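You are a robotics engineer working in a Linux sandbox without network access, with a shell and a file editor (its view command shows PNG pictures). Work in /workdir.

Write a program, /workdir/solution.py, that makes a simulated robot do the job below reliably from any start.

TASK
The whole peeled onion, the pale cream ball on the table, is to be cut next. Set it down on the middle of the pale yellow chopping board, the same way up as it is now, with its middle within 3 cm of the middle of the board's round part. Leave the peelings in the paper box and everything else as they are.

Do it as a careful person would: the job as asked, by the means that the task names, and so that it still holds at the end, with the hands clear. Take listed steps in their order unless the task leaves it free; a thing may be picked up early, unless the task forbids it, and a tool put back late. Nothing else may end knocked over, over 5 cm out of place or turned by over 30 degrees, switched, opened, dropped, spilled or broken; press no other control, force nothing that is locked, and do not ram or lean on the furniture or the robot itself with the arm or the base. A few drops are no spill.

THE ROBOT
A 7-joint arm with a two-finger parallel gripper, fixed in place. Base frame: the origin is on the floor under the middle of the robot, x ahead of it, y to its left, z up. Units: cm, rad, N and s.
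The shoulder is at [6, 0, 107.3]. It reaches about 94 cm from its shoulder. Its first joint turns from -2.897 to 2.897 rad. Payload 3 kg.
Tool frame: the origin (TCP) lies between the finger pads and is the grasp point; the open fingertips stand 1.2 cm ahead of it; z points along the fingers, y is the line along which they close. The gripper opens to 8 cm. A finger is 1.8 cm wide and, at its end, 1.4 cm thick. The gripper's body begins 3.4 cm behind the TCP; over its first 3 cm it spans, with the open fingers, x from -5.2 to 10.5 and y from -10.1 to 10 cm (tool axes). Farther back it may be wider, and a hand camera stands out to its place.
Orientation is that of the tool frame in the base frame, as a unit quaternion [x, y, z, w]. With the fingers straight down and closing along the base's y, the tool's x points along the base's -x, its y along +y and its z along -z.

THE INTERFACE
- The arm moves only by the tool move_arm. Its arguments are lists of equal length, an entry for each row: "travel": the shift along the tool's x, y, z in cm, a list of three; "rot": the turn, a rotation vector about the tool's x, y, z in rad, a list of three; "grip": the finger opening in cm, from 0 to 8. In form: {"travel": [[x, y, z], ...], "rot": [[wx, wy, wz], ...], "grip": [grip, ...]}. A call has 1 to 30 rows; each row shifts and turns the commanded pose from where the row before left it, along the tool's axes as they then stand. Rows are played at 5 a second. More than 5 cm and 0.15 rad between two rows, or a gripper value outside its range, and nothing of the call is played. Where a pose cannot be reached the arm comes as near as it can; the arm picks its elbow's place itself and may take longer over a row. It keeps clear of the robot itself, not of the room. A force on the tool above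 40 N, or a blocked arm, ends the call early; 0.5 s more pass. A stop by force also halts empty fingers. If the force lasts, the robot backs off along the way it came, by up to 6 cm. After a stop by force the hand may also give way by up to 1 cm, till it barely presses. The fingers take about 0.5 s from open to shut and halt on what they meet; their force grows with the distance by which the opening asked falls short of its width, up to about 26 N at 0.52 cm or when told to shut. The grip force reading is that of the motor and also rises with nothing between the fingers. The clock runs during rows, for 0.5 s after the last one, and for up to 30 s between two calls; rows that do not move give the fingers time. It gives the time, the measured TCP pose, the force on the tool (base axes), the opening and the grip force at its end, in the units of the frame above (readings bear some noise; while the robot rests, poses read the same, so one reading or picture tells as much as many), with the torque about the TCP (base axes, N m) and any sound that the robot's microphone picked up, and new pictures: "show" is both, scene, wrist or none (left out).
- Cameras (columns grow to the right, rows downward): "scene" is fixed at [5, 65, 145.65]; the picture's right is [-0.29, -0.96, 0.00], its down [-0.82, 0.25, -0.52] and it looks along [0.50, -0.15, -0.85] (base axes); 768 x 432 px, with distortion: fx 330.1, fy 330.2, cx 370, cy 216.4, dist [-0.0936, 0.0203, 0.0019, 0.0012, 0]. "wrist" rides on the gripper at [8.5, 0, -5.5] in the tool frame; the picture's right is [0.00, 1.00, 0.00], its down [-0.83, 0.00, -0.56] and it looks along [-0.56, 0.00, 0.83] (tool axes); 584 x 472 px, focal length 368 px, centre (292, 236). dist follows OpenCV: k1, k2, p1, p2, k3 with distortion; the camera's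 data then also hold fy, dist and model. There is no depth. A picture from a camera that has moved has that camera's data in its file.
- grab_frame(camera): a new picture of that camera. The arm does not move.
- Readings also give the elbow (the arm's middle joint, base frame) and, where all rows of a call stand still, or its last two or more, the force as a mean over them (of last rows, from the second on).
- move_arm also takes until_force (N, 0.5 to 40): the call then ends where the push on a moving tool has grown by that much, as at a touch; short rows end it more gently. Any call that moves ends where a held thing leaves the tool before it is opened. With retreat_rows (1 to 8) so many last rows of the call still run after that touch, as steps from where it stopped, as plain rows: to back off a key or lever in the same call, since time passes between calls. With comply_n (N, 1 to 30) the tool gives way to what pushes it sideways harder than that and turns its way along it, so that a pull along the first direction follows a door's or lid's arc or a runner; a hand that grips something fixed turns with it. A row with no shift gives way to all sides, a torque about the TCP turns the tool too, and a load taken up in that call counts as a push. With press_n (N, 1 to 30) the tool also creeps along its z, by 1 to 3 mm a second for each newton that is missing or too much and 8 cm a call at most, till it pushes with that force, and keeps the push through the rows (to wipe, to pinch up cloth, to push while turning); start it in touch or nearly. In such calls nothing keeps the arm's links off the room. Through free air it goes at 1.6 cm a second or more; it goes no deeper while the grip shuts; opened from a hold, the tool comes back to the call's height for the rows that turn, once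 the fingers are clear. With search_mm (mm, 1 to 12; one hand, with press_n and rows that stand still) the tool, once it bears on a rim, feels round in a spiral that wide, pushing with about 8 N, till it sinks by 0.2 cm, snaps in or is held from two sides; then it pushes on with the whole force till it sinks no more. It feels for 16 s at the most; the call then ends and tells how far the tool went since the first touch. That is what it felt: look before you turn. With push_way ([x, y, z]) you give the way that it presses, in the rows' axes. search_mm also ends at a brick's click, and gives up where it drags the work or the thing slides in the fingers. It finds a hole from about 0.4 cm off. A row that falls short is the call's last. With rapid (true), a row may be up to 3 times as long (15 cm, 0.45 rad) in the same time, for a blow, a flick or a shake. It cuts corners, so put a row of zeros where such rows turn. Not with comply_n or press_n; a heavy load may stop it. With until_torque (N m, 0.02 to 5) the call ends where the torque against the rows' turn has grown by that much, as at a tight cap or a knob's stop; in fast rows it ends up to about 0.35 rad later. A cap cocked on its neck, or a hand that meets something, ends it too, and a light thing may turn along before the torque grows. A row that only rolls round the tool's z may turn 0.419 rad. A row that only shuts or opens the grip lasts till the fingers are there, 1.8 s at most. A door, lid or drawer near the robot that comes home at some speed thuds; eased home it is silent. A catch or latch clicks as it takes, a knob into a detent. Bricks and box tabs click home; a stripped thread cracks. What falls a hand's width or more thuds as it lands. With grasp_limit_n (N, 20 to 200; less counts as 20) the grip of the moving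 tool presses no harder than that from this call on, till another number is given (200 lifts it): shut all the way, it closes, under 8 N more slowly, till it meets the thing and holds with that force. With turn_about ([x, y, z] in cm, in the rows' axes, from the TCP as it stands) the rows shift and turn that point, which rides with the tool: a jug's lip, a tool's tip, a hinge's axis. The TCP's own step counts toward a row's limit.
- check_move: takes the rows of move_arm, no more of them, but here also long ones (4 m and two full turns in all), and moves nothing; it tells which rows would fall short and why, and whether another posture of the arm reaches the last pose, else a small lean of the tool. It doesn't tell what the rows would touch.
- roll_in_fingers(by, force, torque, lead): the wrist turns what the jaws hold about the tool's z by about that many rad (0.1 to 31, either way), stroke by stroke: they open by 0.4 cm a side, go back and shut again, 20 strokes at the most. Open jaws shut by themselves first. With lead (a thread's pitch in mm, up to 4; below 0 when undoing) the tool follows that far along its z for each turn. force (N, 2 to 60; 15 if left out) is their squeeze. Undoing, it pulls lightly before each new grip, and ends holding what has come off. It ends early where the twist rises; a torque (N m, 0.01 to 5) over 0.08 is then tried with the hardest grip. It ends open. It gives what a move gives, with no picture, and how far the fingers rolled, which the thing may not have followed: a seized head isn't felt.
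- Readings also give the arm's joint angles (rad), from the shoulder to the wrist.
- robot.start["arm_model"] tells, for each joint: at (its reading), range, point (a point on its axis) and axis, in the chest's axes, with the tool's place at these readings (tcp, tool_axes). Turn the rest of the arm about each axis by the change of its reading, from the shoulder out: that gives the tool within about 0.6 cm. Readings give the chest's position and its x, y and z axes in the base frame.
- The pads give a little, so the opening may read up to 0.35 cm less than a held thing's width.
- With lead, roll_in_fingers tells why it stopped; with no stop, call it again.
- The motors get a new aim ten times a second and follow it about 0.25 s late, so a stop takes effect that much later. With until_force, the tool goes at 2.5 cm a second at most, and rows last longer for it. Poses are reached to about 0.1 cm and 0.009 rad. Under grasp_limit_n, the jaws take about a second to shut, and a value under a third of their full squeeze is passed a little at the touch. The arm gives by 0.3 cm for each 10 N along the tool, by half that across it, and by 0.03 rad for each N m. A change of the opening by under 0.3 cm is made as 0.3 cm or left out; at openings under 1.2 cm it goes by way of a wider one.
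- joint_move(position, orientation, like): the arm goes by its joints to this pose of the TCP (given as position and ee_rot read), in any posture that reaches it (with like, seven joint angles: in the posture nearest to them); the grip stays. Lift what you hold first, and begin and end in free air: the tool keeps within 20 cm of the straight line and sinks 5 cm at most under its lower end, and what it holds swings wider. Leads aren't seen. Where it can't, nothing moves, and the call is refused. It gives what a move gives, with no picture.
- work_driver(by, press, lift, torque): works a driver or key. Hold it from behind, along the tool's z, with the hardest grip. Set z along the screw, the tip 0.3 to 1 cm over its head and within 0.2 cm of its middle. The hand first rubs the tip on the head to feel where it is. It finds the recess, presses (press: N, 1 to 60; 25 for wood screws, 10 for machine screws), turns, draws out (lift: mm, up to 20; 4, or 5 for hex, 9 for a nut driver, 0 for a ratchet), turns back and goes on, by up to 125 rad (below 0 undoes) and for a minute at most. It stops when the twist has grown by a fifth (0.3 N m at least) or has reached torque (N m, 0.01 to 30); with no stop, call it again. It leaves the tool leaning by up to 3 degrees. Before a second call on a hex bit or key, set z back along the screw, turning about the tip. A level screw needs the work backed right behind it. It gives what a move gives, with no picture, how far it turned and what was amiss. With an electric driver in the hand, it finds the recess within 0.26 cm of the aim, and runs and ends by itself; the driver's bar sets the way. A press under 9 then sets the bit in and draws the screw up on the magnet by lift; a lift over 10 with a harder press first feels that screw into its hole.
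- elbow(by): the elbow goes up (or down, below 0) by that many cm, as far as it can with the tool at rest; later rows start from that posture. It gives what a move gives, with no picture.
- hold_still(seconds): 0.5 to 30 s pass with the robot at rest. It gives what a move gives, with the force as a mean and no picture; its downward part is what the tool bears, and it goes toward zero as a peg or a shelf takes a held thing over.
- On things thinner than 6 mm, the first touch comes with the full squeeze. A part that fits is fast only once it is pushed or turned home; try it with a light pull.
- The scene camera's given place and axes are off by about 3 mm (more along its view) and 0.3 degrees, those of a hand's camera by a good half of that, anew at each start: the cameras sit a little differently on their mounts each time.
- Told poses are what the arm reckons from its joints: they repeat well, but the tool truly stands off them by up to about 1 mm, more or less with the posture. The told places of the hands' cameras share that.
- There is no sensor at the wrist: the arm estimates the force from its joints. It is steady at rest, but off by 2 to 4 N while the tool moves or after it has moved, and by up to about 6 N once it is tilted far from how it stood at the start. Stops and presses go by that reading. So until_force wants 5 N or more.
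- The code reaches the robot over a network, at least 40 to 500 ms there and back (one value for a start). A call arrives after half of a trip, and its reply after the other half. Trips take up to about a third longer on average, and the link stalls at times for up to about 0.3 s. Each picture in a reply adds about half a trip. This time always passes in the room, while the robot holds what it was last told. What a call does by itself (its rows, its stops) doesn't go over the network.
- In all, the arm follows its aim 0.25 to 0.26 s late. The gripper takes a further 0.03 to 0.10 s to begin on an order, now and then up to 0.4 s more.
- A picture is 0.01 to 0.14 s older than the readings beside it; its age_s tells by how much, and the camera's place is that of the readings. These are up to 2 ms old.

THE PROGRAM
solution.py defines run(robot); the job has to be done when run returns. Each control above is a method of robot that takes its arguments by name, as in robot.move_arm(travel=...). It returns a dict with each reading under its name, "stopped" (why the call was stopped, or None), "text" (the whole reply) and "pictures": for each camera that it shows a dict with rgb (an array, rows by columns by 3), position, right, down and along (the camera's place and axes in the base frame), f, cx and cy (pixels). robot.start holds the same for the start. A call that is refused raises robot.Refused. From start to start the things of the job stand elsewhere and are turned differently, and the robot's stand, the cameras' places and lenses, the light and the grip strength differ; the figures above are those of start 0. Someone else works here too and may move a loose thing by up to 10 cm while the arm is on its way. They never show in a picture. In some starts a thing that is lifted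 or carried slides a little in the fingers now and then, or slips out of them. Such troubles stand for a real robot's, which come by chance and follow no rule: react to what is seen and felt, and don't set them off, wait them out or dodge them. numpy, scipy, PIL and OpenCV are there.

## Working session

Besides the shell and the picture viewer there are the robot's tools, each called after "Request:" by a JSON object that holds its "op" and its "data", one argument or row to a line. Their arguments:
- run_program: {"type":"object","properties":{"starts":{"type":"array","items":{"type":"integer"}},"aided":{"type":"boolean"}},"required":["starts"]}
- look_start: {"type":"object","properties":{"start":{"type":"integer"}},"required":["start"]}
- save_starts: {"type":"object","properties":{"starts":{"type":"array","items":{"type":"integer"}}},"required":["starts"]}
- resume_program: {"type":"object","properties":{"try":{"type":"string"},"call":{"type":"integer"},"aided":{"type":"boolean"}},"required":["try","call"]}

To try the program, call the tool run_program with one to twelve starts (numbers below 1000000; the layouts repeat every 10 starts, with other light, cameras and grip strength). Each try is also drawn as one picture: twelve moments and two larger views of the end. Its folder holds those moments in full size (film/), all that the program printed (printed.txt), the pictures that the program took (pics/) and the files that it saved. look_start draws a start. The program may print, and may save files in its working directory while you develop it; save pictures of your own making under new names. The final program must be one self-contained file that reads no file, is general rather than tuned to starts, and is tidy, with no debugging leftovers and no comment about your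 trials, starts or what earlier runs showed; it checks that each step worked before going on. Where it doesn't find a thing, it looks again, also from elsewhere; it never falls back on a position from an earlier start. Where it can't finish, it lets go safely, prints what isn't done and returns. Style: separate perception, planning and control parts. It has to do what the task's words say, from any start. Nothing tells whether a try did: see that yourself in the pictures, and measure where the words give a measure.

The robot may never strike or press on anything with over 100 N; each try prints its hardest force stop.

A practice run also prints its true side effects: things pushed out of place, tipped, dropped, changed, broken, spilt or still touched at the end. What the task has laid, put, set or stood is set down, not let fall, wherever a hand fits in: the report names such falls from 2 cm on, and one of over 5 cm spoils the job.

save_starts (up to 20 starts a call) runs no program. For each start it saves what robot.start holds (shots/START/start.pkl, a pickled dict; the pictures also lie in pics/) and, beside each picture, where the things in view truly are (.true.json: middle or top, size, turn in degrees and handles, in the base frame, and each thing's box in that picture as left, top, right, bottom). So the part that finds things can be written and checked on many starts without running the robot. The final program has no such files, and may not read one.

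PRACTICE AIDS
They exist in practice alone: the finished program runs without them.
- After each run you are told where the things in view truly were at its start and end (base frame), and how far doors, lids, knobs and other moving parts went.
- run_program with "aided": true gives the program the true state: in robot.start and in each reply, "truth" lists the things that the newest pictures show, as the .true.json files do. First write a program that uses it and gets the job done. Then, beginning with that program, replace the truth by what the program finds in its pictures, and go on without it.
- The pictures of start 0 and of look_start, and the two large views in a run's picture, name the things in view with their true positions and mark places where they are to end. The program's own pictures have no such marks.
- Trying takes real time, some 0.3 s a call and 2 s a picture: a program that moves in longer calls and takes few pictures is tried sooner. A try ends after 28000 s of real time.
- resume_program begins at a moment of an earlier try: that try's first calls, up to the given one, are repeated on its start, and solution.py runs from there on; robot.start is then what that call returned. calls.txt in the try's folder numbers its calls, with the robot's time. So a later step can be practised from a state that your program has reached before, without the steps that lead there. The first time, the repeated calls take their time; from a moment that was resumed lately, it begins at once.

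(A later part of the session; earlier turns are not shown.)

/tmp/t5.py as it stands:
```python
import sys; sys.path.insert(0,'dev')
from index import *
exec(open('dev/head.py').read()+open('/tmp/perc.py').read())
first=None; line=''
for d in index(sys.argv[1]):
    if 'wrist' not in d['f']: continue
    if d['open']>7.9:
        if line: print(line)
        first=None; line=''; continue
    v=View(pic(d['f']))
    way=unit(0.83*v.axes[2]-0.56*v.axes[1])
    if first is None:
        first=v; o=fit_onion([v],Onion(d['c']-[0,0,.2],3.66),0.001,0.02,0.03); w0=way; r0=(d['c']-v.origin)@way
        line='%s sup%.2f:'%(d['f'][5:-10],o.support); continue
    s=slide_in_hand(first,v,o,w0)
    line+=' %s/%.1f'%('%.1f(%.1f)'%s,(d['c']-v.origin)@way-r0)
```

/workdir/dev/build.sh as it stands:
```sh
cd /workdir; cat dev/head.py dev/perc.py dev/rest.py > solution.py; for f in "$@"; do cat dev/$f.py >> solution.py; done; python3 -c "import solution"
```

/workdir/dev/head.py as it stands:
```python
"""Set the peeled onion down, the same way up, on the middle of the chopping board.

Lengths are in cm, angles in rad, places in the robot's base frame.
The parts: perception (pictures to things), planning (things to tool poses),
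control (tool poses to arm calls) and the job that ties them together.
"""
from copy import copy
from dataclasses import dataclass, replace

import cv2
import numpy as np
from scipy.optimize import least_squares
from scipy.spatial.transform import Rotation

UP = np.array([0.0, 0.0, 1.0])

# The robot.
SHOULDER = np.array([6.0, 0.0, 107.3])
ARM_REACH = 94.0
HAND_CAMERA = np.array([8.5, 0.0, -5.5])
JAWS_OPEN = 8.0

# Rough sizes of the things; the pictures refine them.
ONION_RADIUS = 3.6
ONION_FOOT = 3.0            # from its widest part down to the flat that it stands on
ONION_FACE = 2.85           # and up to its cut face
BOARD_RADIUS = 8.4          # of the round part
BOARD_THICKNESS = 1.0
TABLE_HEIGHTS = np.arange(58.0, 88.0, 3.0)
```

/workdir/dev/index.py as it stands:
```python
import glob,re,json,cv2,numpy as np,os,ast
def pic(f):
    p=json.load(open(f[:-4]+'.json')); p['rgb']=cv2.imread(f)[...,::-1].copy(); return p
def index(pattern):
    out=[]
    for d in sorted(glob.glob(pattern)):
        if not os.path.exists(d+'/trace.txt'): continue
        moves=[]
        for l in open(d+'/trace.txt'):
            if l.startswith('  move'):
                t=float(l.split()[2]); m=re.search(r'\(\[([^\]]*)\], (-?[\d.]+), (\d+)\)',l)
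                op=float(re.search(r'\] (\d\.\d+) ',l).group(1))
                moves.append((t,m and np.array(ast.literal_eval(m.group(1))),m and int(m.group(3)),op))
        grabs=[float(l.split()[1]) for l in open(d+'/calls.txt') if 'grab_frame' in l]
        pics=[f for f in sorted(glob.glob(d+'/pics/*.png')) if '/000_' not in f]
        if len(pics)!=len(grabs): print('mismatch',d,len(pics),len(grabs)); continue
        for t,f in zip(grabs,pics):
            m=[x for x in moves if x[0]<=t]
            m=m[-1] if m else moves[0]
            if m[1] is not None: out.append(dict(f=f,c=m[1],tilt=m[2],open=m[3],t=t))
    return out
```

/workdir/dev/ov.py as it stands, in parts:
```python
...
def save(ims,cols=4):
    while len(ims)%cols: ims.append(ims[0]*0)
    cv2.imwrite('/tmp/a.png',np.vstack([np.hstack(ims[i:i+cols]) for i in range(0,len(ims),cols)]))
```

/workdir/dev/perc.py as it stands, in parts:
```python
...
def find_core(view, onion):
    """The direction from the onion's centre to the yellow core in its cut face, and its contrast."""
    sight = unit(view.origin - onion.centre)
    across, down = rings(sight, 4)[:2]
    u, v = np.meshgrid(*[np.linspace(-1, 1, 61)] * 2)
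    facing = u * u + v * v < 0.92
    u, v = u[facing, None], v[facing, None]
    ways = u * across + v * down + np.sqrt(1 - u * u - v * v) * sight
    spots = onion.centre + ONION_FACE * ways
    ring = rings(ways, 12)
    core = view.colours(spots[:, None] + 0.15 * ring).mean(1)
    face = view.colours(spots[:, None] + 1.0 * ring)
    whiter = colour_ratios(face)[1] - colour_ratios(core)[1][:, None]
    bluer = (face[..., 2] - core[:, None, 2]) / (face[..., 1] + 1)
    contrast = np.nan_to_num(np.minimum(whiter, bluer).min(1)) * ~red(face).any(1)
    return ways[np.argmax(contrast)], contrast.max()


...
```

```bash
cd /workdir; sed -n 480,940p solution.py
```

```text
    aside = np.cross(UP, outward)
    spots = [around + shift for shift in (0.0, -15 * outward, 22 * aside, -22 * aside)]
    return [look_pose(spot, 36.0, 0.3, turn) for turn in (MID_TURN, 2 * MID_TURN) for spot in spots]


def least_lean(places):
    """The smallest outward tilt of the hand with which it reaches all the places."""
    farthest = max(places, key=lambda place: level_gap(place, SHOULDER))
    axis = np.cross(level(bearing(farthest)), UP)
    for lean in np.linspace(0.0, MOST_LEAN, 15):
        if not any(overreach(Pose(place, 0.0, lean * axis)) for place in places):
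            break
    return lean * axis


def plan_transfer(onion, goal):
    """The grasp across a standing onion's narrow way, and no turns: it stays as it stands."""
    middle = (bearing(onion.centre) + bearing(goal)) / 2 + MID_TURN
    hand = Pose(onion.centre, nearest_angle(onion.long_axis, middle, np.pi),
                least_lean([onion.centre, goal]))
    return hand.shifted(-(0.1 + np.linalg.norm(hand.tilt)) * hand.pointing), []


def plan_righting(onion, goal):
    """The grasp of a tipped onion, and the turns of the hand that bring its cut face up again.

    The hand camera goes on the side of the cut face, so pitching that side up rights the onion.
    The hand first swings round to where that pitch points the fingers away from the robot.
    """
    tilt = least_lean([onion.centre])
    away = -Rotation.from_rotvec(-tilt).apply(onion.face)
    middle = bearing(onion.centre) + MID_TURN
    turn = nearest_angle(np.arctan2(away[1], away[0]) - middle, 0.0, 2 * np.pi)
    hand = Pose(onion.centre, middle + np.clip(turn, -MOST_TURN, MOST_TURN), tilt)
    swung = replace(hand, heading=min(bearing(onion.centre), bearing(goal)) + 2.9)
    wanted = min(np.arccos(np.clip(-hand.pointing @ onion.face, -1.0, 1.0)), MOST_PITCH)
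    righted = min((pitched(goal, swung.heading, pitch)
                   for pitch in np.linspace(wanted, MOST_PITCH, 15)), key=overreach)
    return hand.shifted(-0.6 * hand.pointing), [swung, righted]


def carry_stops(start, board):
    """Where to check the hold on the way to the board's middle: often, across its edge."""
    way = start - board.centre
    distance = level_gap(start, board.centre)
    gaps = board.radius + np.array([18.0, 6.5, 4.0, 1.5, -1.5])
    stops = [board.centre + way * gap / distance for gap in gaps if gap < distance - 0.5]
    return stops + [board.centre]


# ------------------------------------------------------------------- control

class Setback(Exception):
    """A step did not work out; the job looks again and goes on from what it sees."""


class Arm:
    """Moves, grips and pictures, in the base frame."""

    ROWS_PER_SECOND = 5
    MOST_ROWS = 30
    TURN_PER_ROW = 0.13

    def __init__(self, robot):
        self.robot = robot
        self.state = robot.start
        self.grip = JAWS_OPEN
        self.side_errors = []

    @property
    def pose(self):
        position = np.array(self.state["position"], float)
        rotation = Rotation.from_quat(self.state["ee_rot"])
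        tilt = Rotation.align_vectors([rotation.apply(UP)], [-UP])[0]
        facing = (tilt.inv() * rotation).apply([-1.0, 0.0, 0.0])
        heading = nearest_angle(np.arctan2(facing[1], facing[0]),
                                bearing(position) - self.state["joint angles"][6], 2 * np.pi)
        return Pose(position, heading, tilt.as_rotvec())

    @property
    def opening(self):
        return self.state["opening"]

    @property
    def holding(self):
        """Whether something keeps the jaws from the opening that they were told."""
        return self.opening > self.grip + 0.3

    def _play(self, travel, rot, **options):
        try:
            self.state = self.robot.move_arm(travel=travel, rot=rot,
                                             grip=[self.grip] * len(travel), **options)
        except self.robot.Refused as refusal:
            raise Setback(f"a move was refused ({refusal})") from refusal
        return self.state["stopped"]

    def _follow(self, goal, speed, ease, **options):
        """Go straight to goal; returns why the arm stopped on the way, if it did."""
        start = self.pose
        turn = abs(goal.heading - start.heading) + np.linalg.norm(goal.tilt - start.tilt)
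        length = np.linalg.norm(goal.position - start.position)
        count = int(max(length * self.ROWS_PER_SECOND / speed, turn / self.TURN_PER_ROW)) + 1
        steps = np.convolve(np.ones(count), np.ones(3 if ease else 1))
        path = [start] + [start.toward(goal, share) for share in np.cumsum(steps) / steps.sum()]
        travel = [a.rotation.inv().apply(b.position - a.position).tolist()
                  for a, b in zip(path, path[1:])]
        rot = [(a.rotation.inv() * b.rotation).as_rotvec().tolist()
               for a, b in zip(path, path[1:])]
        for first in range(0, len(travel), self.MOST_ROWS):
            rows = slice(first, first + self.MOST_ROWS)
            stopped = self._play(travel[rows], rot[rows], **options)
            if stopped:
                return stopped
        return None

    def move(self, goal, speed=16.0, tolerance=0.5):
        """A move through free air, which has to arrive."""
        for _ in range(2):
            stopped = self._follow(goal, speed, ease=True)
            if stopped:
                raise Setback(f"the arm {stopped}")
            if np.linalg.norm(self.pose.position - goal.position) <= tolerance:
                return
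        raise Setback("the arm fell short of a pose")

    def feel(self, goal, force=6.0):
        """A slow move that ends at a touch; tells whether it did."""
        return bool(self._follow(goal, 2.5, ease=False, until_force=force))

        self.grip = float(opening)
        still = [[0.0, 0.0, 0.0]] * 3
        self._play(still, still)

    def look(self, camera="wrist"):
        view = View(self.robot.grab_frame(camera=camera)["pictures"][camera])
        if camera == "wrist":
            error = camera_side_error(view) if self.grip == JAWS_OPEN else None
            if error is not None:
                self.side_errors.append(error)
            if self.side_errors:
                view.origin = view.origin + np.median(self.side_errors) * view.axes[0]
        return view


# ----------------------------------------------------------------------- job

@dataclass
class Hold:
    """Hand, onion, hand picture and opening as they were when the jaws had shut."""
    hand: Pose
    onion: Onion
    view: View
    opening: float
    slide: float = 0.0          # how far the onion has since moved toward the fingertips

    def offset(self, hand):
        """From the TCP to the onion's centre, with the hand turned like this."""
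        turn = hand.rotation * self.hand.rotation.inv()
        return turn.apply(self.onion.centre - self.hand.position) + self.slide * hand.pointing


class Job:
    """Look, pick, carry and set down, until a look shows the onion in its place."""

    ROUNDS = 14
    CLOSE_ENOUGH = 1.2
    TIPPED = 0.3
    ONION_DISTANCE = 23.0
    BOARD_DISTANCE = 31.0

    def __init__(self, robot):
        self.arm = Arm(robot)
        self.table = None           # height of the table top, once measured
        self.face_was_up = False
        self.onion = None           # where it was last seen or held
        self.board = None
        self.hold = None            # while the onion is firmly held
        self.setbacks = 0

    def do(self):
        """Returns what is left undone, or None."""
        undone = None
        for rounds_left in reversed(range(self.ROUNDS + 1)):
            try:
                self.locate_onion()
                self.locate_board()
                undone = self.what_is_amiss()
                if undone is None or rounds_left == 0:
                    break
                self.carry(self.pick())
                self.set_down(self.board.centre[2])
            except Setback as setback:
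                undone = f"the onion is not confirmed on the board, as {setback}"
                print(f"Setback: {setback}.")
                self.setbacks += 1
                self.let_go()
        return undone

    def what_is_amiss(self):
        offset = level_gap(self.onion.centre, self.board.centre)
        if self.is_tipped():
            return "the onion is not the same way up as it was"
        if offset > self.CLOSE_ENOUGH:
            return f"the onion is {offset:.1f} cm from the board's middle"
        self.see_onion_again()
        print(f"The onion stands {offset:.1f} cm from the board's middle.")
        if self.onion.face is None:
            print("Its cut face could not be made out, so its way up is not confirmed.")
        return None

    def is_tipped(self):
        return self.face_was_up and self.onion.tilt > self.TIPPED

    # Looking.

    def go_look(self, pose):
        self.rise()
        self.arm.move(within_reach(pose), tolerance=np.inf)
        return self.arm.look()

    def rise(self):
        """Draw the open hand back until it is clear of what stands on the table."""
        if self.table is not None:
            pose = self.arm.pose
            missing = self.table + 2 * ONION_FOOT + HOVER - pose.position[2]
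            if missing > 1.0:
                clear = pose.shifted(missing * pose.pointing / pose.pointing[2])
                self.arm.move(clear, speed=8.0, tolerance=2.0)

    def sightings(self):
        """Places where the onion may be, from an ever wider search."""
        if self.onion is not None:
            yield self.onion
        scene = self.arm.look("scene")
        yield from self.likely_onions(scene)
        if self.onion is not None:
            around = self.onion.centre
        else:
            drop = scene.origin[2] - TABLE_HEIGHTS.mean() - ONION_FOOT
            around = scene.origin + scene.axes[2] * drop / max(-scene.axes[2, 2], 0.5)
            reach = np.clip(level_gap(around, SHOULDER), 55.0, 70.0)
            around = np.r_[(SHOULDER + reach * level(bearing(around)))[:2], scene.origin[2] - drop]
        for pose in search_poses(around):
            yield from self.likely_onions(self.go_look(pose))
            yield from self.likely_onions(self.arm.look("scene"))

    def likely_onions(self, view):
        if self.table is None:
            onions = find_onions(view, TABLE_HEIGHTS + ONION_FOOT, 5.0)
        else:
            onions = find_onions(view, [self.table + ONION_FOOT + BOARD_THICKNESS / 2], 0.5)
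        return [onion for onion in onions if onion.support > 0.7][:2]

    def locate_onion(self):
        for sighting in self.sightings():
            onion = self.measure_onion(sighting)
            if onion is not None:
                self.onion = onion
                if self.table is None:
                    self.table = onion.centre[2] - ONION_FOOT
                    self.face_was_up = onion.tilt < self.TIPPED
                return
        raise Setback("the onion is not to be seen")

    def measure_onion(self, sighting):
        """Bring the hand camera straight above a sighting and measure it, if it is the onion."""
        for _ in range(3):
            turn = look_turn(sighting.centre, self.ONION_DISTANCE, self.setbacks)
            top_view = self.go_look(look_pose(sighting.centre, self.ONION_DISTANCE, 0.0, turn))
            found = find_onions(top_view, sighting.centre[2] + np.array([-2.5, 0.0, 2.5]), 2.0)
            if not found or found[0].support < 0.7:
                return None
            sighting = found[0]
            if level_gap(sighting.centre, top_view.origin) < 3.0:
                return self.size_up(sighting, top_view, turn)
        return None

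    def size_up(self, sighting, top_view, turn):
        """Its outline from above; its height and cut face from as many sides as it takes."""
        views, solids = [top_view], []
        for slant, side in [(0.5, turn), (0.7, 3.2), (0.7, 1.7), (0.7, 0.1), (0.7, -1.4)]:
            views.append(self.go_look(look_pose(sighting.centre, self.ONION_DISTANCE, slant, side)))
            solids.append(best_fit([top_view, views[-1]], sighting, np.outer([0, -1.5, 1.5], UP)))
            if solids[-1].support < 0.35:
                return None
            solid = max(solids, key=lambda fit: fit.support)
            onion = fit_onion([top_view], solid, height_slack=0.001)
            onion.face = find_face(views, onion)
            if solid.support > 0.75 and onion.face is not None:
                break
        fits = solid.support > 0.5 and onion.support > 0.7 and self.is_plausible(onion)
        return onion if fits else None

    def is_plausible(self, onion):
        if abs(onion.radius - ONION_RADIUS) > 0.4:
            return False
        return self.table is None or -1.0 < onion.centre[2] - ONION_FOOT - self.table < 2.5

    def locate_board(self):
        height = self.table + BOARD_THICKNESS
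        middle = np.r_[self.onion.centre[:2], height]
        rough = self.board or find_board([self.arm.look(), self.arm.look("scene")],
                                         height, middle, 55.0)
        for wider in search_poses(middle):
            if rough is not None and rough.seen > 0.2:
                turn = look_turn(rough.centre, self.BOARD_DISTANCE, self.setbacks)
                view = self.go_look(look_pose(rough.centre, self.BOARD_DISTANCE, 0.25, turn))
                board = find_board([view], height, rough.centre, 28.0)
                if board and board.seen > 0.5 and level_gap(board.centre, rough.centre) < 4.0:
                    self.board = board
                    return
                rough = board
            else:
                views = [self.go_look(wider), self.arm.look("scene")]
                rough = find_board(views, height, middle, 55.0)
        raise Setback("the board is not to be seen")

    def refit_onion(self, view):
        """The known onion, fitted afresh to a picture from close by."""
        return fit_onion([view], self.onion, height_slack=0.001, size_slack=0.02, shape_slack=0.003)

    def see_onion_again(self):
        """Take a new hand picture, which has to show the onion where it was."""
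        seen = self.refit_onion(self.arm.look())
        if seen.support < 0.5 or level_gap(seen.centre, self.onion.centre) > 1.0:
            raise Setback("the onion is no longer where it was")
        return seen

    # Handling.

    def pick(self):
        """Take hold of the onion; returns the turns that the hand is to make with it."""
        arm = self.arm
        plan = plan_righting if self.is_tipped() else plan_transfer
        grasp, turns = plan(self.onion, self.board.centre + ONION_FOOT * UP)
        width = self.onion.width(grasp.closing)
        if width > JAWS_OPEN - 0.2:
            raise Setback("the onion looks too wide for the jaws")
        grasp = self.line_up(grasp)
        arm.feel(grasp)
        if np.linalg.norm(arm.pose.position - grasp.position) > 0.6:
            raise Setback("the fingers did not get round the onion")
        self.see_onion_again()
        arm.set_grip(width - 1.2)
        if not arm.holding:
            raise Setback("the jaws closed on nothing")
        view = arm.look()
        self.hold = Hold(arm.pose, self.refit_onion(view), view, arm.opening)
        return turns

    def line_up(self, grasp):
        """Hover over the onion until two looks in a row show it at rest between the jaws."""
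        closing = grasp.closing * [1.0, 1.0, 0.0]
        before = None
        for _ in range(4):
            self.arm.move(grasp.shifted(-HOVER * grasp.pointing), speed=12.0, tolerance=0.3)
            seen = self.see_onion_again()
            if before is not None and level_gap(seen.centre, before.centre) < 0.15:
                return grasp
            shift = closing * ((seen.centre - self.onion.centre) @ closing)
            self.onion = replace(self.onion, centre=self.onion.centre + shift)
            grasp, before = grasp.shifted(shift), seen
        raise Setback("the onion does not come to rest")

    def carry(self, turns):
        """Lift the onion clear of the board, turn it as planned and bring it over the middle."""
        start = self.hold.onion.centre
        height = max(self.board.centre[2] + ONION_FOOT, start[2]) + CARRY_CLEARANCE
        for hand in [self.hold.hand] + turns:
            self.carry_leg(hand, np.r_[start[:2], height])
        for _ in range(3):
            for stop in carry_stops(self.onion.centre, self.board):
                self.carry_leg(hand, np.r_[stop[:2], height])
            if self.board_is_below():
                return
        raise Setback("the board does not stay in place")

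    def carry_leg(self, hand, centre):
        """Bring the onion's centre to a place, with the hand turned like this."""
        try:
            self.arm.move(hand.at(centre - self.hold.offset(hand)), speed=5.0, tolerance=1.0)
        finally:
            self.check_hold()

    def check_hold(self):
        """Note where the onion is now, and give up the hold if the jaws or the picture deny it."""
        arm, hold = self.arm, self.hold
        self.onion = replace(self.onion, centre=arm.pose.position + hold.offset(arm.pose))
        narrower = hold.opening - arm.opening
        slide = slide_in_hand(hold.view, arm.look(), hold.onion, hold.hand.pointing)
        out_of_place = narrower > 0.03 if slide is None else slide > 1.2
        if narrower > 0.12 or out_of_place:
            self.hold = None
            raise Setback("the onion slipped in the fingers")
        if slide is not None:
            hold.slide = max(slide, 0.0)

    def board_is_below(self):
        """Check the board's place past the held onion, and take note if it has changed."""
        board = find_board([self.arm.look(), self.arm.look("scene")], self.board.centre[2],
                           self.board.centre, 28.0, self.board.radius, hidden=self.onion)
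        if board is None or board.seen < 0.15:
            raise Setback("the board is no longer where it was")
        if level_gap(board.centre, self.board.centre) < 1.2:
            return True
        self.board = board
        return False

    def set_down(self, surface):
        """Lower the onion until the surface bears it, and only then open the jaws."""
        arm = self.arm
        start = arm.pose
        standing = surface + ONION_FOOT - self.hold.offset(start)[2]
        lowest = start.at(np.r_[start.position[:2], standing - 1.5])
        touch = np.inf
        for _ in range(4):
            if not arm.feel(lowest) and arm.holding:
                raise Setback("the onion did not touch down")
            before, touch = touch, arm.pose.position[2]
            if not arm.holding or touch < standing + 0.6 or before - touch < 0.3:
                break
        self.onion = replace(self.onion, centre=np.r_[self.onion.centre[:2], surface + ONION_FOOT])
        self.release()

    def release(self):
        self.hold = None
        if self.arm.grip < JAWS_OPEN:
            self.arm.set_grip(JAWS_OPEN)
        self.rise()

    def let_go(self):
        """Put a firmly held onion back, lower a slipping one where it is, and clear the hand."""
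        arm = self.arm
        try:
            if self.hold is not None:
                origin = self.hold.onion.centre
                self.carry_leg(arm.pose, np.r_[origin[:2], self.onion.centre[2]])
                self.set_down(origin[2] - ONION_FOOT)
        except Setback as setback:
            print(f"Setback: {setback}.")
        try:
            if arm.holding:
                arm.feel(arm.pose.shifted(-4.0 * UP))
            self.release()
        except Setback as setback:
            print(f"Setback: {setback}.")


def run(robot):
    undone = Job(robot).do()
    print(f"Not done: {undone}." if undone else "Done.")
```

```bash
cd /workdir; cp solution.py dev/solution_008.py
python - <<'E'
p='dev/perc.py'
s=open(p).read()
old='"""The direction from the onion\'s centre to the yellow core in its cut face, and its contrast."""'
new='"""The way from the onion\'s centre to the yellow core in its cut face, and its contrast."""'
assert s.count(old)==1
open(p,'w').write(s.replace(old,new))
E
sh dev/build.sh; diff dev/solution_008.py solution.py; awk 'length>100{print FILENAME": "FNR}' solution.py; python -m py_compile solution.py && echo compiled; grep -nE "open\(|truth|pickle|imwrite|imread" solution.py; python -m pyflakes solution.py 2>/dev/null; ls runs
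```

```text
277c277
<     """The direction from the onion's centre to the yellow core in its cut face, and its contrast."""
---
>     """The way from the onion's centre to the yellow core in its cut face, and its contrast."""
compiled
002_start0
002_start4
003_start1
003_start13
003_start18
003_start2
003_start3
003_start5
003_start6
003_start7
003_start8
003_start9
004_start1
004_start4
004_start9
005_start20
005_start21
005_start22
005_start23
005_start24
005_start25
005_start26
005_start27
005_start28
005_start29
006_start30
006_start34
006_start39
007_start41
007_start43
007_start44
007_start46
007_start47
007_start48
008_start101
008_start112
008_start123
008_start134
008_start145
008_start156
008_start167
008_start178
008_start189
008_start190
```

Request:
{"op": "run_program", "data": {
  "starts": [2010,3121,4232,5343,6454,7565,8676,9787,10898,11909],
  "aided": false
}}

```text
start 2010: the program ran to its end; ended at 65 s after 41 calls; force stops 0; side effects: none; picture: runs/009_start2010/film.png
truly, at the start (base frame, cm): peeled onion middle [37.9, 55.1, 74.9], turned 151.0 degrees; bamboo chopping board top [23.5, 70.0, 73.0], turned -135.0 degrees; bamboo chopping board middle [23.5, 68.5, 72.5], turned -109.0 degrees; curry plate middle [0.7, 79.2, 74.2], turned -135.0 degrees
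truly, at the end (base frame, cm): peeled onion middle [23.4, 69.7, 75.9], turned 153.0 degrees; bamboo chopping board middle [23.5, 68.5, 72.5], turned -109.0 degrees; carrot peeling middle [27.7, 83.8, 74.3], turned -134.0 degrees; carrot peeling middle [28.9, 84.0, 74.6], turned -131.0 degrees; onion skin middle [32.4, 86.1, 75.1], turned -139.0 degrees; onion skin middle [29.8, 85.8, 74.4], turned -135.0 degrees; outer onion layer middle [26.9, 87.3, 75.1], turned -135.0 degrees; onion skin middle [25.4, 88.3, 73.7], turned -135.0 degrees; folded paper box middle [30.8, 89.4, 74.0], turned -146.0 degrees; onion end middle [36.1, 89.7, 72.6], turned -115.0 degrees; curry plate middle [0.7, 79.2, 74.2], turned -135.0 degrees; spoon middle [14.1, 95.5, 72.9], turned -130.0 degrees
The onion stands 0.4 cm from the board's middle.
Done.

start 3121: the program ran to its end; ended at 60 s after 41 calls; force stops 0; side effects: none; picture: runs/009_start3121/film.png
truly, at the start (base frame, cm): peeled onion middle [35.9, 61.0, 74.9], turned -152.0 degrees; bamboo chopping board top [16.4, 70.0, 73.0], turned -135.0 degrees; bamboo chopping board middle [16.4, 68.5, 72.5], turned -109.0 degrees
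truly, at the end (base frame, cm): peeled onion middle [16.5, 69.4, 75.9], turned -152.0 degrees; bamboo chopping board middle [16.4, 68.5, 72.5], turned -109.0 degrees; carrot peeling middle [20.7, 83.8, 74.3], turned -134.0 degrees; carrot peeling middle [21.8, 84.0, 74.6], turned -131.0 degrees; onion skin middle [25.3, 86.1, 75.1], turned -139.0 degrees; onion skin middle [22.8, 85.8, 74.4], turned -135.0 degrees; outer onion layer middle [19.8, 87.3, 75.1], turned -135.0 degrees; onion skin middle [18.3, 88.3, 73.7], turned -135.0 degrees; folded paper box middle [23.8, 89.4, 74.0], turned -146.0 degrees; onion end middle [29.0, 89.7, 72.6], turned -115.0 degrees; curry plate middle [-6.4, 79.2, 74.2], turned -135.0 degrees; spoon middle [7.1, 95.5, 72.9], turned -130.0 degrees
The onion stands 0.5 cm from the board's middle.
Done.

start 4232: the program ran to its end; ended at 65 s after 41 calls; force stops 0; side effects: none; picture: runs/009_start4232/film.png
truly, at the start (base frame, cm): peeled onion middle [31.5, 53.5, 74.9], turned 37.0 degrees; bamboo chopping board top [23.5, 77.1, 73.0], turned -135.0 degrees
truly, at the end (base frame, cm): peeled onion middle [23.9, 76.9, 75.9], turned 37.0 degrees; bamboo chopping board middle [23.5, 75.6, 72.5], turned -109.0 degrees; carrot peeling middle [27.7, 90.9, 74.3], turned -134.0 degrees; carrot peeling middle [28.9, 91.1, 74.6], turned -131.0 degrees; onion skin middle [32.3, 93.2, 75.1], turned -139.0 degrees; onion skin middle [29.8, 92.9, 74.4], turned -135.0 degrees; outer onion layer middle [26.9, 94.3, 75.1], turned -135.0 degrees; onion skin middle [25.3, 95.4, 73.7], turned -135.0 degrees; folded paper box middle [30.8, 96.5, 74.0], turned -146.0 degrees; onion end middle [36.1,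 96.8, 72.6], turned -115.0 degrees; curry plate middle [0.7, 86.3, 74.2], turned -135.0 degrees; onion end middle [33.2, 101.3, 73.2], turned 65.0 degrees; spoon middle [14.1, 102.5, 72.9], turned -130.0 degrees; upper handle of the garlic press middle [29.4, 116.5, 75.2], turned to -0.0 degrees (shut 0.0, open 125.0)
truly, parts that move: upper handle of the garlic press turns from 0 (shut) to 125 (open) degrees: -0 at the start, -0 to -0 on the way, -0 at the end
The onion stands 0.3 cm from the board's middle.
Done.

start 5343: the program ran to its end; ended at 51 s after 41 calls; force stops 0; side effects: none; picture: runs/009_start5343/film.png
truly, at the start (base frame, cm): peeled onion middle [5.6, 52.7, 74.9], turned -51.0 degrees; bamboo chopping board top [12.9, 73.5, 73.0], turned -135.0 degrees
truly, at the end (base frame, cm): peeled onion middle [13.6, 73.1, 75.9], turned -52.0 degrees; bamboo chopping board top [12.9, 73.5, 73.0], turned -135.0 degrees; bamboo chopping board middle [12.9, 72.1, 72.5], turned -109.0 degrees; carrot peeling middle [17.1, 87.4, 74.3], turned -134.0 degrees; carrot peeling middle [18.3, 87.5, 74.6], turned -131.0 degrees; onion skin middle [21.7, 89.6, 75.1], turned -139.0 degrees; onion skin middle [19.2, 89.4, 74.4], turned -135.0 degrees; outer onion layer middle [16.3, 90.8, 75.1], turned -135.0 degrees; onion skin middle [14.7, 91.9, 73.7], turned -135.0 degrees; folded paper box middle [20.2, 92.9, 74.0], turned -146.0 degrees; onion end middle [25.5, 93.3, 72.6], turned -115.0 degrees; curry plate middle [-9.9, 82.7, 74.2], turned -135.0 degrees; spoon middle [3.5, 99.0, 72.9], turned -130.0 degrees
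The onion stands 0.2 cm from the board's middle.
Done.

start 6454: the program ran to its end; ended at 70 s after 52 calls; force stops 0; side effects: none; picture: runs/009_start6454/film.png
truly, at the start (base frame, cm): peeled onion middle [26.9, 49.0, 74.9], turned -160.0 degrees; bamboo chopping board top [20.0, 73.5, 73.0], turned -135.0 degrees; bamboo chopping board middle [19.9, 72.1, 72.5], turned -109.0 degrees
truly, at the end (base frame, cm): peeled onion middle [20.2, 73.2, 75.9], turned -161.0 degrees; bamboo chopping board middle [19.9, 72.1, 72.5], turned -109.0 degrees; carrot peeling middle [24.2, 87.4, 74.3], turned -134.0 degrees; carrot peeling middle [25.3, 87.5, 74.6], turned -131.0 degrees; onion skin middle [28.8, 89.6, 75.1], turned -139.0 degrees; onion skin middle [26.3, 89.4, 74.4], turned -135.0 degrees; outer onion layer middle [23.4, 90.8, 75.1], turned -135.0 degrees; onion skin middle [21.8, 91.9, 73.7], turned -135.0 degrees; folded paper box middle [27.3, 92.9, 74.0], turned -146.0 degrees; onion end middle [32.5, 93.3, 72.6], turned -115.0 degrees; curry plate middle [-2.8, 82.7, 74.2], turned -135.0 degrees; spoon middle [10.6, 99.0, 72.9], turned -130.0 degrees; block of curry roux middle [53.7, 90.7, 73.3], turned -135.0 degrees; block of curry roux middle [56.0, 88.4, 73.3], turned -135.0 degrees
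truly, parts that move: upper handle of the garlic press turns from 0 (shut) to 125 (open) degrees: -0 at the start, -0 to -0 on the way, -0 at the end; dial turns from 0 (shut) to 355 (open) degrees: 0 at the start, 0 to 0 on the way, 0 at the end
Setback: the onion is no longer where it was.
The onion stands 0.2 cm from the board's middle.
Done.

start 7565: the program ran to its end; ended at 161 s after 167 calls; force stops 0; side effects: none; picture: runs/009_start7565/film.png
truly, at the start (base frame, cm): peeled onion middle [19.3, 45.2, 74.9], turned -95.0 degrees; bamboo chopping board top [16.5, 70.0, 73.0], turned -135.0 degrees
truly, at the end (base frame, cm): peeled onion middle [19.3, 45.2, 74.9], turned -95.0 degrees; bamboo chopping board top [16.5, 70.0, 73.0], turned -135.0 degrees; carrot crumb middle [10.0, 67.8, 73.1], turned -135.0 degrees; bamboo chopping board middle [16.4, 68.5, 72.5], turned -109.0 degrees; curry plate middle [-6.4, 79.2, 74.2], turned -135.0 degrees
Setback: the onion is not to be seen.
Setback: the arm fell short of a pose.
Setback: the arm fell short of a pose.
Setback: the arm fell short of a pose.
Setback: the arm fell short of a pose.
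Setback: the arm fell short of a pose.
Setback: the arm fell short of a pose.
Setback: the arm fell short of a pose.
Setback: the arm fell short of a pose.
Setback: the arm fell short of a pose.
Setback: the arm fell short of a pose.
Setback: the arm fell short of a pose.
Setback: the arm fell short of a pose.
Setback: the arm fell short of a pose.
Not done: the onion is 21.0 cm from the board's middle.

start 8676: the program ran to its end; ended at 102 s after 74 calls; force stops 0; side effects: none; picture: runs/009_start8676/film.png
truly, at the start (base frame, cm): peeled onion middle [17.5, 47.9, 74.9], turned 117.0 degrees; bamboo chopping board top [20.0, 73.5, 73.0], turned -135.0 degrees
truly, at the end (base frame, cm): peeled onion middle [20.0, 73.2, 75.9], turned 112.0 degrees; bamboo chopping board middle [20.0, 72.1, 72.5], turned -109.0 degrees; carrot peeling middle [24.2, 87.4, 74.3], turned -134.0 degrees; carrot peeling middle [25.3, 87.5, 74.6], turned -131.0 degrees; onion skin middle [28.8, 89.6, 75.1], turned -139.0 degrees; onion skin middle [26.3, 89.4, 74.4], turned -135.0 degrees; outer onion layer middle [23.4, 90.8, 75.1], turned -135.0 degrees; onion skin middle [21.8, 91.9, 73.7], turned -135.0 degrees; folded paper box middle [27.3, 92.9, 74.0], turned -146.0 degrees; onion end middle [32.6, 93.3, 72.6], turned -115.0 degrees; curry plate middle [-2.8, 82.7, 74.2], turned -135.0 degrees; onion end middle [29.7, 97.7, 73.2], turned 65.0 degrees; spoon middle [10.6, 99.0, 72.9], turned -130.0 degrees; garlic skin middle [46.5, 92.1, 72.6], turned -125.0 degrees; garlic clove in its skin middle [47.6, 91.4, 72.7], turned -125.0 degrees; garlic skin middle [37.7, 102.0, 72.6], turned -55.0 degrees
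Setback: the onion is no longer where it was.
Setback: the onion slipped in the fingers.
The onion stands 0.2 cm from the board's middle.
Done.

start 9787: the program ran to its end; ended at 61 s after 41 calls; force stops 0; side effects: none; picture: runs/009_start9787/film.png
truly, at the start (base frame, cm): peeled onion middle [23.0, 46.4, 74.9], turned 106.0 degrees; bamboo chopping board top [20.0, 73.5, 73.0], turned -135.0 degrees
truly, at the end (base frame, cm): peeled onion middle [20.1, 73.2, 75.9], turned 106.0 degrees; bamboo chopping board middle [20.0, 72.1, 72.5], turned -109.0 degrees; carrot peeling middle [24.2, 87.4, 74.3], turned -134.0 degrees; carrot peeling middle [25.3, 87.5, 74.6], turned -131.0 degrees; onion skin middle [28.8, 89.6, 75.1], turned -139.0 degrees; onion skin middle [26.3, 89.4, 74.4], turned -135.0 degrees; outer onion layer middle [23.4, 90.8, 75.1], turned -135.0 degrees; onion skin middle [21.8, 91.9, 73.7], turned -135.0 degrees; folded paper box middle [27.3, 92.9, 74.0], turned -146.0 degrees; onion end middle [32.6, 93.3, 72.6], turned -115.0 degrees; curry plate middle [-2.8, 82.7, 74.2], turned -135.0 degrees; spoon middle [10.6, 99.0, 72.9], turned -130.0 degrees
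The onion stands 0.2 cm from the board's middle.
Done.

start 10898: the program ran to its end; ended at 65 s after 52 calls; force stops 0; side effects: none; picture: runs/009_start10898/film.png
truly, at the start (base frame, cm): peeled onion middle [31.0, 48.6, 74.9], turned 53.0 degrees; bamboo chopping board top [20.0, 66.4, 73.0], turned -135.0 degrees
truly, at the end (base frame, cm): peeled onion middle [20.2, 66.3, 75.9], turned 52.0 degrees; bamboo chopping board top [20.0, 66.4, 73.0], turned -135.0 degrees; bamboo chopping board middle [20.0, 65.0, 72.5], turned -109.0 degrees; carrot peeling middle [24.2, 80.3, 74.3], turned -134.0 degrees; carrot peeling middle [25.3, 80.5, 74.6], turned -131.0 degrees; onion skin middle [28.8, 82.6, 75.1], turned -139.0 degrees; onion skin middle [26.3, 82.3, 74.4], turned -135.0 degrees; outer onion layer middle [23.4, 83.7, 75.1], turned -135.0 degrees; onion skin middle [21.8, 84.8, 73.7], turned -135.0 degrees; folded paper box middle [27.3, 85.9, 74.0], turned -146.0 degrees; onion end middle [32.6, 86.2, 72.6], turned -115.0 degrees; curry plate middle [-2.8, 75.7, 74.2], turned -135.0 degrees; onion end middle [29.7, 90.7, 73.2], turned 65.0 degrees; spoon middle [10.6, 91.9, 72.9], turned -130.0 degrees; garlic skin middle [37.7, 94.9, 72.6], turned -55.0 degrees; garlic clove in its skin middle [38.7, 95.7, 72.7], turned -55.0 degrees
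Setback: the onion is no longer where it was.
The onion stands 0.2 cm from the board's middle.
Done.

start 11909: the program ran to its end; ended at 123 s after 71 calls; force stops 0; side effects: none; picture: runs/009_start11909/film.png
truly, at the start (base frame, cm): peeled onion middle [31.0, 61.2, 74.9], turned 94.0 degrees; bamboo chopping board top [20.0, 80.6, 73.0], turned -135.0 degrees
truly, at the end (base frame, cm): peeled onion middle [20.0, 79.8, 75.9], turned 98.0 degrees; bamboo chopping board middle [19.9, 79.2, 72.5], turned -109.0 degrees; carrot peeling middle [24.2, 94.5, 74.3], turned -134.0 degrees; carrot peeling middle [25.3, 94.6, 74.6], turned -131.0 degrees; onion skin middle [26.3, 96.4, 74.4], turned -135.0 degrees; onion skin middle [28.8, 96.7, 75.1], turned -139.0 degrees; outer onion layer middle [23.4, 97.9, 75.1], turned -135.0 degrees; onion skin middle [21.8, 98.9, 73.7], turned -135.0 degrees; folded paper box middle [27.3, 100.0, 74.0], turned -146.0 degrees; curry plate middle [-2.8, 89.8, 74.2], turned -135.0 degrees; spoon middle [10.6, 106.1, 72.9], turned -130.0 degrees; block of curry roux middle [56.0, 95.4, 73.3], turned -135.0 degrees
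Setback: the onion is no longer where it was.
Setback: the onion slipped in the fingers.
The onion stands 0.4 cm from the board's middle.
Done.
```

View /workdir/runs/009_start7565/film.png

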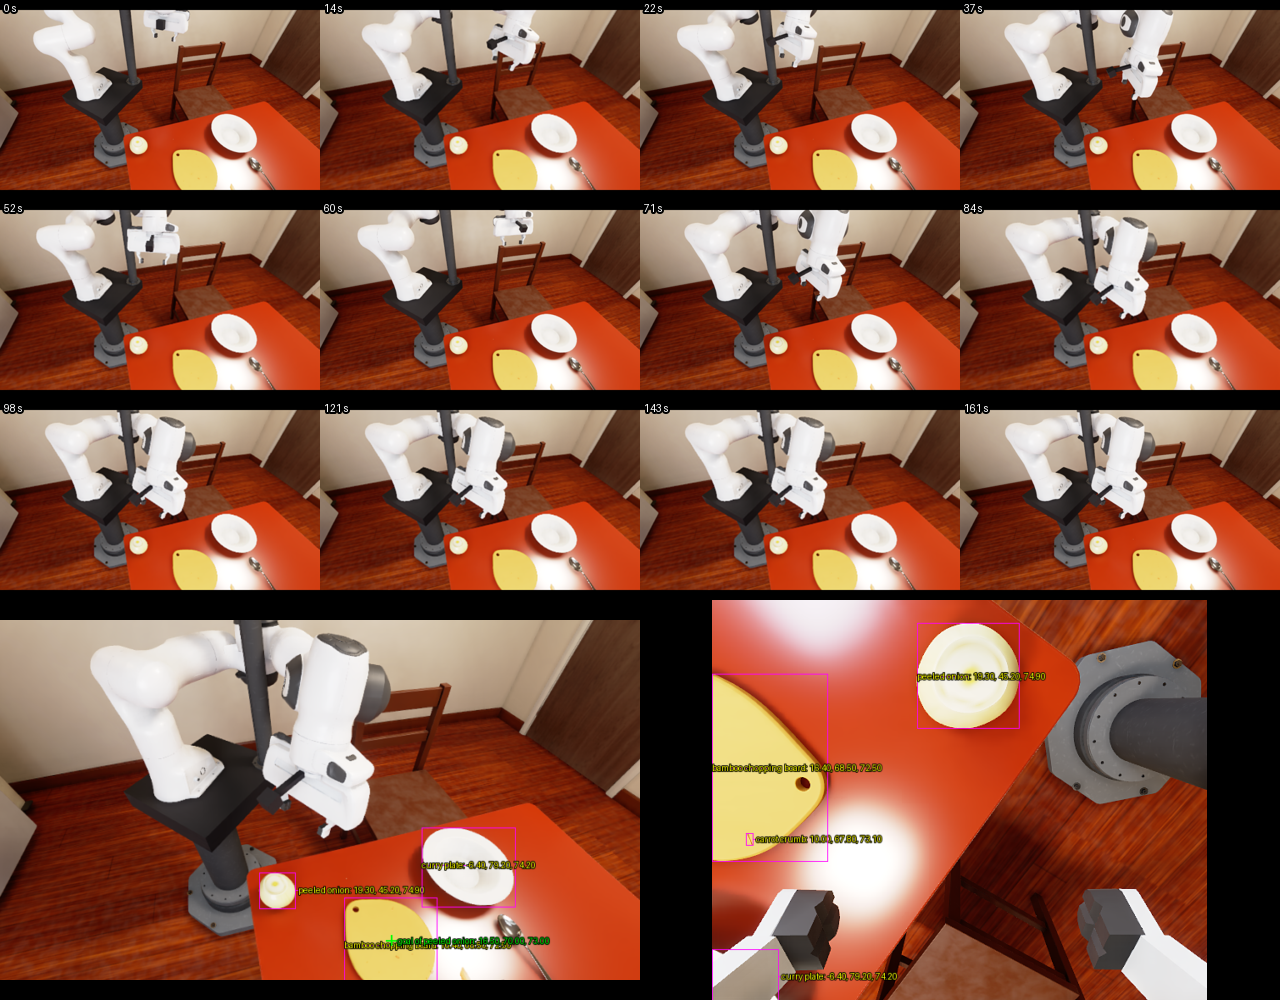

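```bash
cd /workdir; ls runs/009_start7565 runs/009_start7565/pics | head -80; head -c 6000 runs/009_start7565/calls.txt; cat dev/show.sh dev/build.sh; ls dev
```

```text
runs/009_start7565:
calls.txt
film
film.png
pics
printed.txt
solution.py

runs/009_start7565/pics:
000_scene.json
000_scene.png
000_wrist.json
000_wrist.png
001_scene.json
001_scene.png
003_wrist.json
003_wrist.png
006_wrist.json
006_wrist.png
008_wrist.json
008_wrist.png
011_wrist.json
011_wrist.png
012_scene.json
012_scene.png
014_wrist.json
014_wrist.png
017_wrist.json
017_wrist.png
018_scene.json
018_scene.png
020_wrist.json
020_wrist.png
023_wrist.json
023_wrist.png
024_scene.json
024_scene.png
026_wrist.json
026_wrist.png
029_wrist.json
029_wrist.png
030_scene.json
030_scene.png
032_wrist.json
032_wrist.png
035_wrist.json
035_wrist.png
036_scene.json
036_scene.png
038_wrist.json
038_wrist.png
041_wrist.json
041_wrist.png
042_scene.json
042_scene.png
044_wrist.json
044_wrist.png
047_wrist.json
047_wrist.png
048_scene.json
048_scene.png
050_wrist.json
050_wrist.png
053_wrist.json
053_wrist.png
054_scene.json
054_scene.png
056_wrist.json
056_wrist.png
057_scene.json
057_scene.png
059_wrist.json
059_wrist.png
062_wrist.json
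062_wrist.png
063_scene.json
063_scene.png
065_wrist.json
065_wrist.png
068_wrist.json
1 0.1 s grab_frame
2 4.6 s move_arm
3 4.7 s grab_frame
4 8.1 s move_arm
5 8.2 s grab_frame
6 9.7 s move_arm
7 9.8 s grab_frame
8 14.0 s move_arm
9 14.1 s grab_frame
10 15.2 s grab_frame
11 18.1 s move_arm
12 18.2 s grab_frame
13 21.0 s move_arm
14 21.1 s grab_frame
15 22.2 s grab_frame
16 24.6 s move_arm
17 24.7 s grab_frame
18 28.4 s move_arm
19 28.5 s grab_frame
20 29.6 s grab_frame
21 33.9 s move_arm
22 34.0 s grab_frame
23 35.6 s move_arm
24 35.7 s grab_frame
25 36.8 s grab_frame
26 38.9 s move_arm
27 39.0 s grab_frame
28 42.9 s move_arm
29 43.0 s grab_frame
30 44.2 s grab_frame
31 47.9 s move_arm
32 48.0 s grab_frame
33 51.7 s move_arm
34 51.8 s grab_frame
35 52.8 s grab_frame
36 55.2 s move_arm
37 55.3 s grab_frame
38 59.2 s move_arm
39 59.3 s grab_frame
40 60.4 s grab_frame
41 65.0 s move_arm
42 65.1 s grab_frame
43 66.7 s move_arm
44 66.8 s grab_frame
45 68.0 s grab_frame
46 70.2 s move_arm
47 70.3 s grab_frame
48 71.2 s grab_frame
49 73.7 s move_arm
50 73.8 s grab_frame
51 76.8 s move_arm
52 76.9 s grab_frame
53 78.0 s grab_frame
54 81.3 s move_arm
55 81.4 s grab_frame
56 83.8 s move_arm
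57 83.9 s grab_frame
58 85.5 s move_arm
59 85.6 s grab_frame
60 86.0 s grab_frame
61 86.1 s grab_frame
62 87.3 s move_arm
63 87.5 s grab_frame
64 88.4 s move_arm
65 89.2 s move_arm
66 90.3 s move_arm
67 90.4 s grab_frame
68 92.0 s move_arm
69 92.1 s grab_frame
70 93.1 s move_arm
71 93.2 s grab_frame
72 94.3 s move_arm
73 95.2 s move_arm
74 96.2 s move_arm
75 96.3 s grab_frame
76 97.9 s move_arm
77 98.0 s grab_frame
78 99.0 s move_arm
79 99.1 s grab_frame
80 100.0 s move_arm
81 100.9 s move_arm
82 101.7 s move_arm
83 101.8 s grab_frame
84 103.4 s move_arm
85 103.5 s grab_frame
86 104.5 s move_arm
87 104.6 s grab_frame
88 105.5 s move_arm
89 106.3 s move_arm
90 107.4 s move_arm
91 107.5 s grab_frame
92 109.0 s move_arm
93 109.1 s grab_frame
94 110.2 s move_arm
95 110.3 s grab_frame
96 111.2 s move_arm
97 112.0 s move_arm
98 113.1 s move_arm
99 113.2 s grab_frame
100 114.7 s move_arm
101 114.8 s grab_frame
102 115.8 s move_arm
103 115.9 s grab_frame
104 116.8 s move_arm
105 117.6 s move_arm
106 118.4 s move_arm
107 118.5 s grab_frame
108 120.1 s move_arm
109 120.2 s grab_frame
110 121.1 s move_arm
111 121.2 s grab_frame
112 122.2 s move_arm
113 123.0 s move_arm
114 124.0 s move_arm
115 124.1 s grab_frame
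116 125.7 s move_arm
117 125.8 s grab_frame
118 126.8 s move_arm
119 126.9 s grab_frame
120 127.8 s move_arm
121 128.7 s move_arm
122 129.7 s move_arm
123 129.8 s grab_frame
124 131.4 s move_arm
125 131.5 s grab_frame
126 132.5 s move_arm
127 132.8 s grab_frame
128 133.7 s move_arm
129 134.5 s move_arm
130 135.3 s move_arm
131 135.5 s grab_frame
132 137.1 s move_arm
133 137.2 s grab_frame
134 138.2 s move_arm
135 138.3 s grab_frame
136 139.2 s move_arm
137 140.0 s move_arm
138 141.1 s move_arm
139 141.2 s grab_frame
140 142.8 s move_arm
141 142.9 s grab_frame
142 143.9 s move_arm
143 144.0 s grab_frame
144 145.0 s move_arm
145 145.8 s move_arm
146 146.8 s move_arm
147 146.9 s grab_frame
148 148.4 s move_arm
149 148.5 s grab_frame
150 149.5 s move_arm
151 149.6 s grab_frame
152 150.6 s move_arm
153 151.4 s move_arm
154 152.2 s move_arm
155 152.3 s grab_frame
156 153.8 s move_arm
157 153.9 s grab_frame
158 154.9 s move_arm
159 155.0 s grab_frame
160 155.9 s move_arm
161 156.8 s move_arm
162 157.8 s move_arm
163 157.9 s grab_frame
164 159.4 s move_arm
165 159.5 s grab_frame
166 160.5 s move_arm
167 160.7 s grab_frame
# compact trace: show.sh run [from-time]
sed -E 's/, \(\[[^]]*\], -1[0-9.]*, None\)//; s/np.float64//g; s/  +/ /g' runs/$1/trace.txt | awk -v t=${2:-0} '$1=="move" && $3>=t {on=1} on' | grep -v -E "^slide (-?0\.[01]|0\.0)" | cut -c1-170
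cd /workdir; cat dev/head.py dev/perc.py dev/rest.py > solution.py; for f in "$@"; do cat dev/$f.py >> solution.py; done; python3 -c "import solution"
build.sh
crops.py
data.py
head.py
hull.py
index.py
mont.py
ov.py
perc.py
rest.py
rest_v1.py
show.sh
solution_008.py
t1.py
t2.py
t3.py
t4.py
t5.py
tip.py
trace.py
```

```bash
cd /workdir; cat dev/trace.py; cat dev/mont.py; cat dev/data.py; cat dev/t5.py; cat runs/009_start7565/pics/001_scene.json; cat runs/009_start7565/pics/003_wrist.json
```

```text
# ---- development tracing
_run = run
_slide = slide_in_hand
def run(robot):
    global slide_in_hand
    np.set_printoptions(precision=2, suppress=True)
    out = open('trace.txt', 'w')
    def tr(l):
        T = l.get('truth') or []
        return [(t.get('centre', t.get('top')), t.get('yaw'), t.get('tilt')) for t in T if t['name'] == 'peeled onion' or 'top' in t]
    play = Arm._play
    def _play(self, travel, rot, **o):
        r = play(self, travel, rot, **o); l = self.state
        print('  move', len(travel), l['time_s'], l['position'], 'h%.2f t%.2f' % (self.pose.heading, np.linalg.norm(self.pose.tilt)), l['ft_force'], l['opening'], l['grasp_force'], (r or '')[8:40], tr(l), file=out, flush=True)
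        return r
    Arm._play = _play
    def wrap(cls, name, show):
        f = getattr(cls, name)
        def g(self, *a, **k):
            r = f(self, *a, **k); print(name, show(self, r), file=out, flush=True); return r
        setattr(cls, name, g)
    def slide_in_hand(*a):
        r = _slide(*a); print('slide', r and round(r, 2), file=out, flush=True); return r
    so = lambda o: o and '%s r%.2f w%.2f ax%.0f sup%.2f tilt%.0f %s' % (o.centre, o.radius, 2*o.radius*(1-np.hypot(*o.oval)), np.degrees(o.long_axis), o.support, np.degrees(o.tilt), o.face)
    wrap(Job, 'measure_onion', lambda s, r: so(r))
    wrap(Job, 'refit_onion', lambda s, r: '%s sup%.2f rel %s' % (r.centre, r.support, r.centre - s.arm.pose.position))
    wrap(Job, 'locate_board', lambda s, r: '%s r%.2f seen%.2f' % (s.board.centre, s.board.radius, s.board.seen))
    wrap(Job, 'board_is_below', lambda s, r: (r, s.board.centre))
    wrap(Job, 'let_go', lambda s, r: '')
    (globals().get('dev_run') or _run)(robot)
import sys,glob,cv2,numpy as np
def mont(files,out,cols=4,w=438):
    ims=[]
    for f in files:
        im=cv2.imread(f) if isinstance(f,str) else f
        h=int(w*472/584)
        s=min(w/im.shape[1],h/im.shape[0])
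        im=cv2.resize(im,None,fx=s,fy=s,interpolation=cv2.INTER_AREA)
        c=np.zeros((h,w,3),np.uint8); c[:min(h,im.shape[0]),:min(w,im.shape[1])]=im[:h,:w]
        if isinstance(f,str): cv2.putText(c,f.split('/')[-3][-10:]+' '+f.split('/')[-1][:9],(4,14),0,0.5,(0,255,0),1)
        ims.append(c)
    while len(ims)%cols: ims.append(ims[0]*0)
    cv2.imwrite(out,np.vstack([np.hstack(ims[i:i+cols]) for i in range(0,len(ims),cols)]))
if __name__=='__main__':
    mont(sys.argv[2:],sys.argv[1])
import pickle,glob,json,numpy as np
def load(pattern='runs/00[23]_start*'):
    out=[]
    for d in sorted(glob.glob(pattern)):
        try: L=pickle.load(open(d+'/log.pkl','rb'))
        except Exception: continue
        on=None;b=None
        for tag,l in L:
            for t in l.get('truth') or []:
                if t['name']=='peeled onion': on=t
                if 'top' in t: b=np.array(t['top'])
            for cam,p in (l.get('pictures') or {}).items():
                out.append(dict(run=d.split('/')[-1],tag=tag,cam=cam,pic=p,on=on,b=b,l=l))
    return out
def shots():
    out=[]
    for d in sorted(glob.glob('shots/*'),key=lambda s:int(s.split('/')[1])):
        s=pickle.load(open(d+'/start.pkl','rb')); T=json.load(open(d+'/pics/000_scene.true.json'))['things']
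        on=[t for t in T if t['name']=='peeled onion'][0]; b=np.array([t for t in T if 'top' in t][0]['top'])
        for cam,p in s['pictures'].items(): out.append(dict(run=d,tag='start',cam=cam,pic=p,on=on,b=b,l=s))
    return out
def proj(p,X):
    d=np.asarray(X,float)-p['position']; z=d@p['along']; x=d@p['right']/z; y=d@p['down']/z
    if 'dist' in p:
        k1,k2,p1,p2,k3=p['dist']; r=x*x+y*y; s=1+k1*r+k2*r*r+k3*r**3
        x,y=x*s+2*p1*x*y+p2*(r+2*x*x), y*s+p1*(r+2*y*y)+2*p2*x*y
    return np.stack([x*p['f']+p['cx'],y*p.get('fy',p['f'])+p['cy']],-1)
import sys; sys.path.insert(0,'dev')
from index import *
exec(open('dev/head.py').read()+open('dev/perc.py').read())
first=None; line=''
for d in index(sys.argv[1]):
    if 'wrist' not in d['f']: continue
    if d['open']>7.9:
        if line: print(line)
        first=None; line=''; continue
    v=View(pic(d['f']))
    way=unit(0.83*v.axes[2]-0.56*v.axes[1])
    if first is None:
        first=v; o=fit_onion([v],Onion(d['c']-[0,0,.2],3.66),0.001,0.02,0.03); w0=way; r0=(d['c']-v.origin)@way
        line='%s sup%.2f:'%(d['f'][5:-10],o.support); continue
    s=slide_in_hand(first,v,o,w0)
    line+=' %s/%.1f'%('-' if s is None else '%.1f'%s,(d['c']-v.origin)@way-r0)
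{"position": [40.0, 65.0, 129.66], "right": [-0.4941, 0.8694, 0.0], "down": [0.6162, 0.3502, -0.7055], "along": [-0.6133, -0.3486, -0.7087], "f": 336.1, "cx": 370.0, "cy": 216.4, "fy": 336.2, "dist": [-0.0936, 0.0203, 0.0019, 0.0012, 0], "model": "radial", "age_s": 0.118}{"position": [-14.06, 36.61, 106.76], "right": [-0.6247, 0.7754, -0.093], "down": [0.6198, 0.5648, 0.5449], "along": [0.475, 0.2827, -0.8333], "f": 367.6, "cx": 292.0, "cy": 236.0, "age_s": 0.11}
```

```bash
cd /workdir; python - <<'E'
from PIL import Image, ImageDraw
import glob
d='runs/009_start7565/pics/'
names=['001_scene','003_wrist','006_wrist','008_wrist','011_wrist','014_wrist','017_wrist','020_wrist','023_wrist']
W=Image.new('RGB',(3*520,3*420))
for i,n in enumerate(names):
    im=Image.open(d+n+'.png').convert('RGB'); im.thumbnail((520,420))
    ImageDraw.Draw(im).text((4,4),n,fill=(0,255,255))
    W.paste(im,((i%3)*520,(i//3)*420))
W.save('/tmp/m.png')
E
```

```text
(no output)
```

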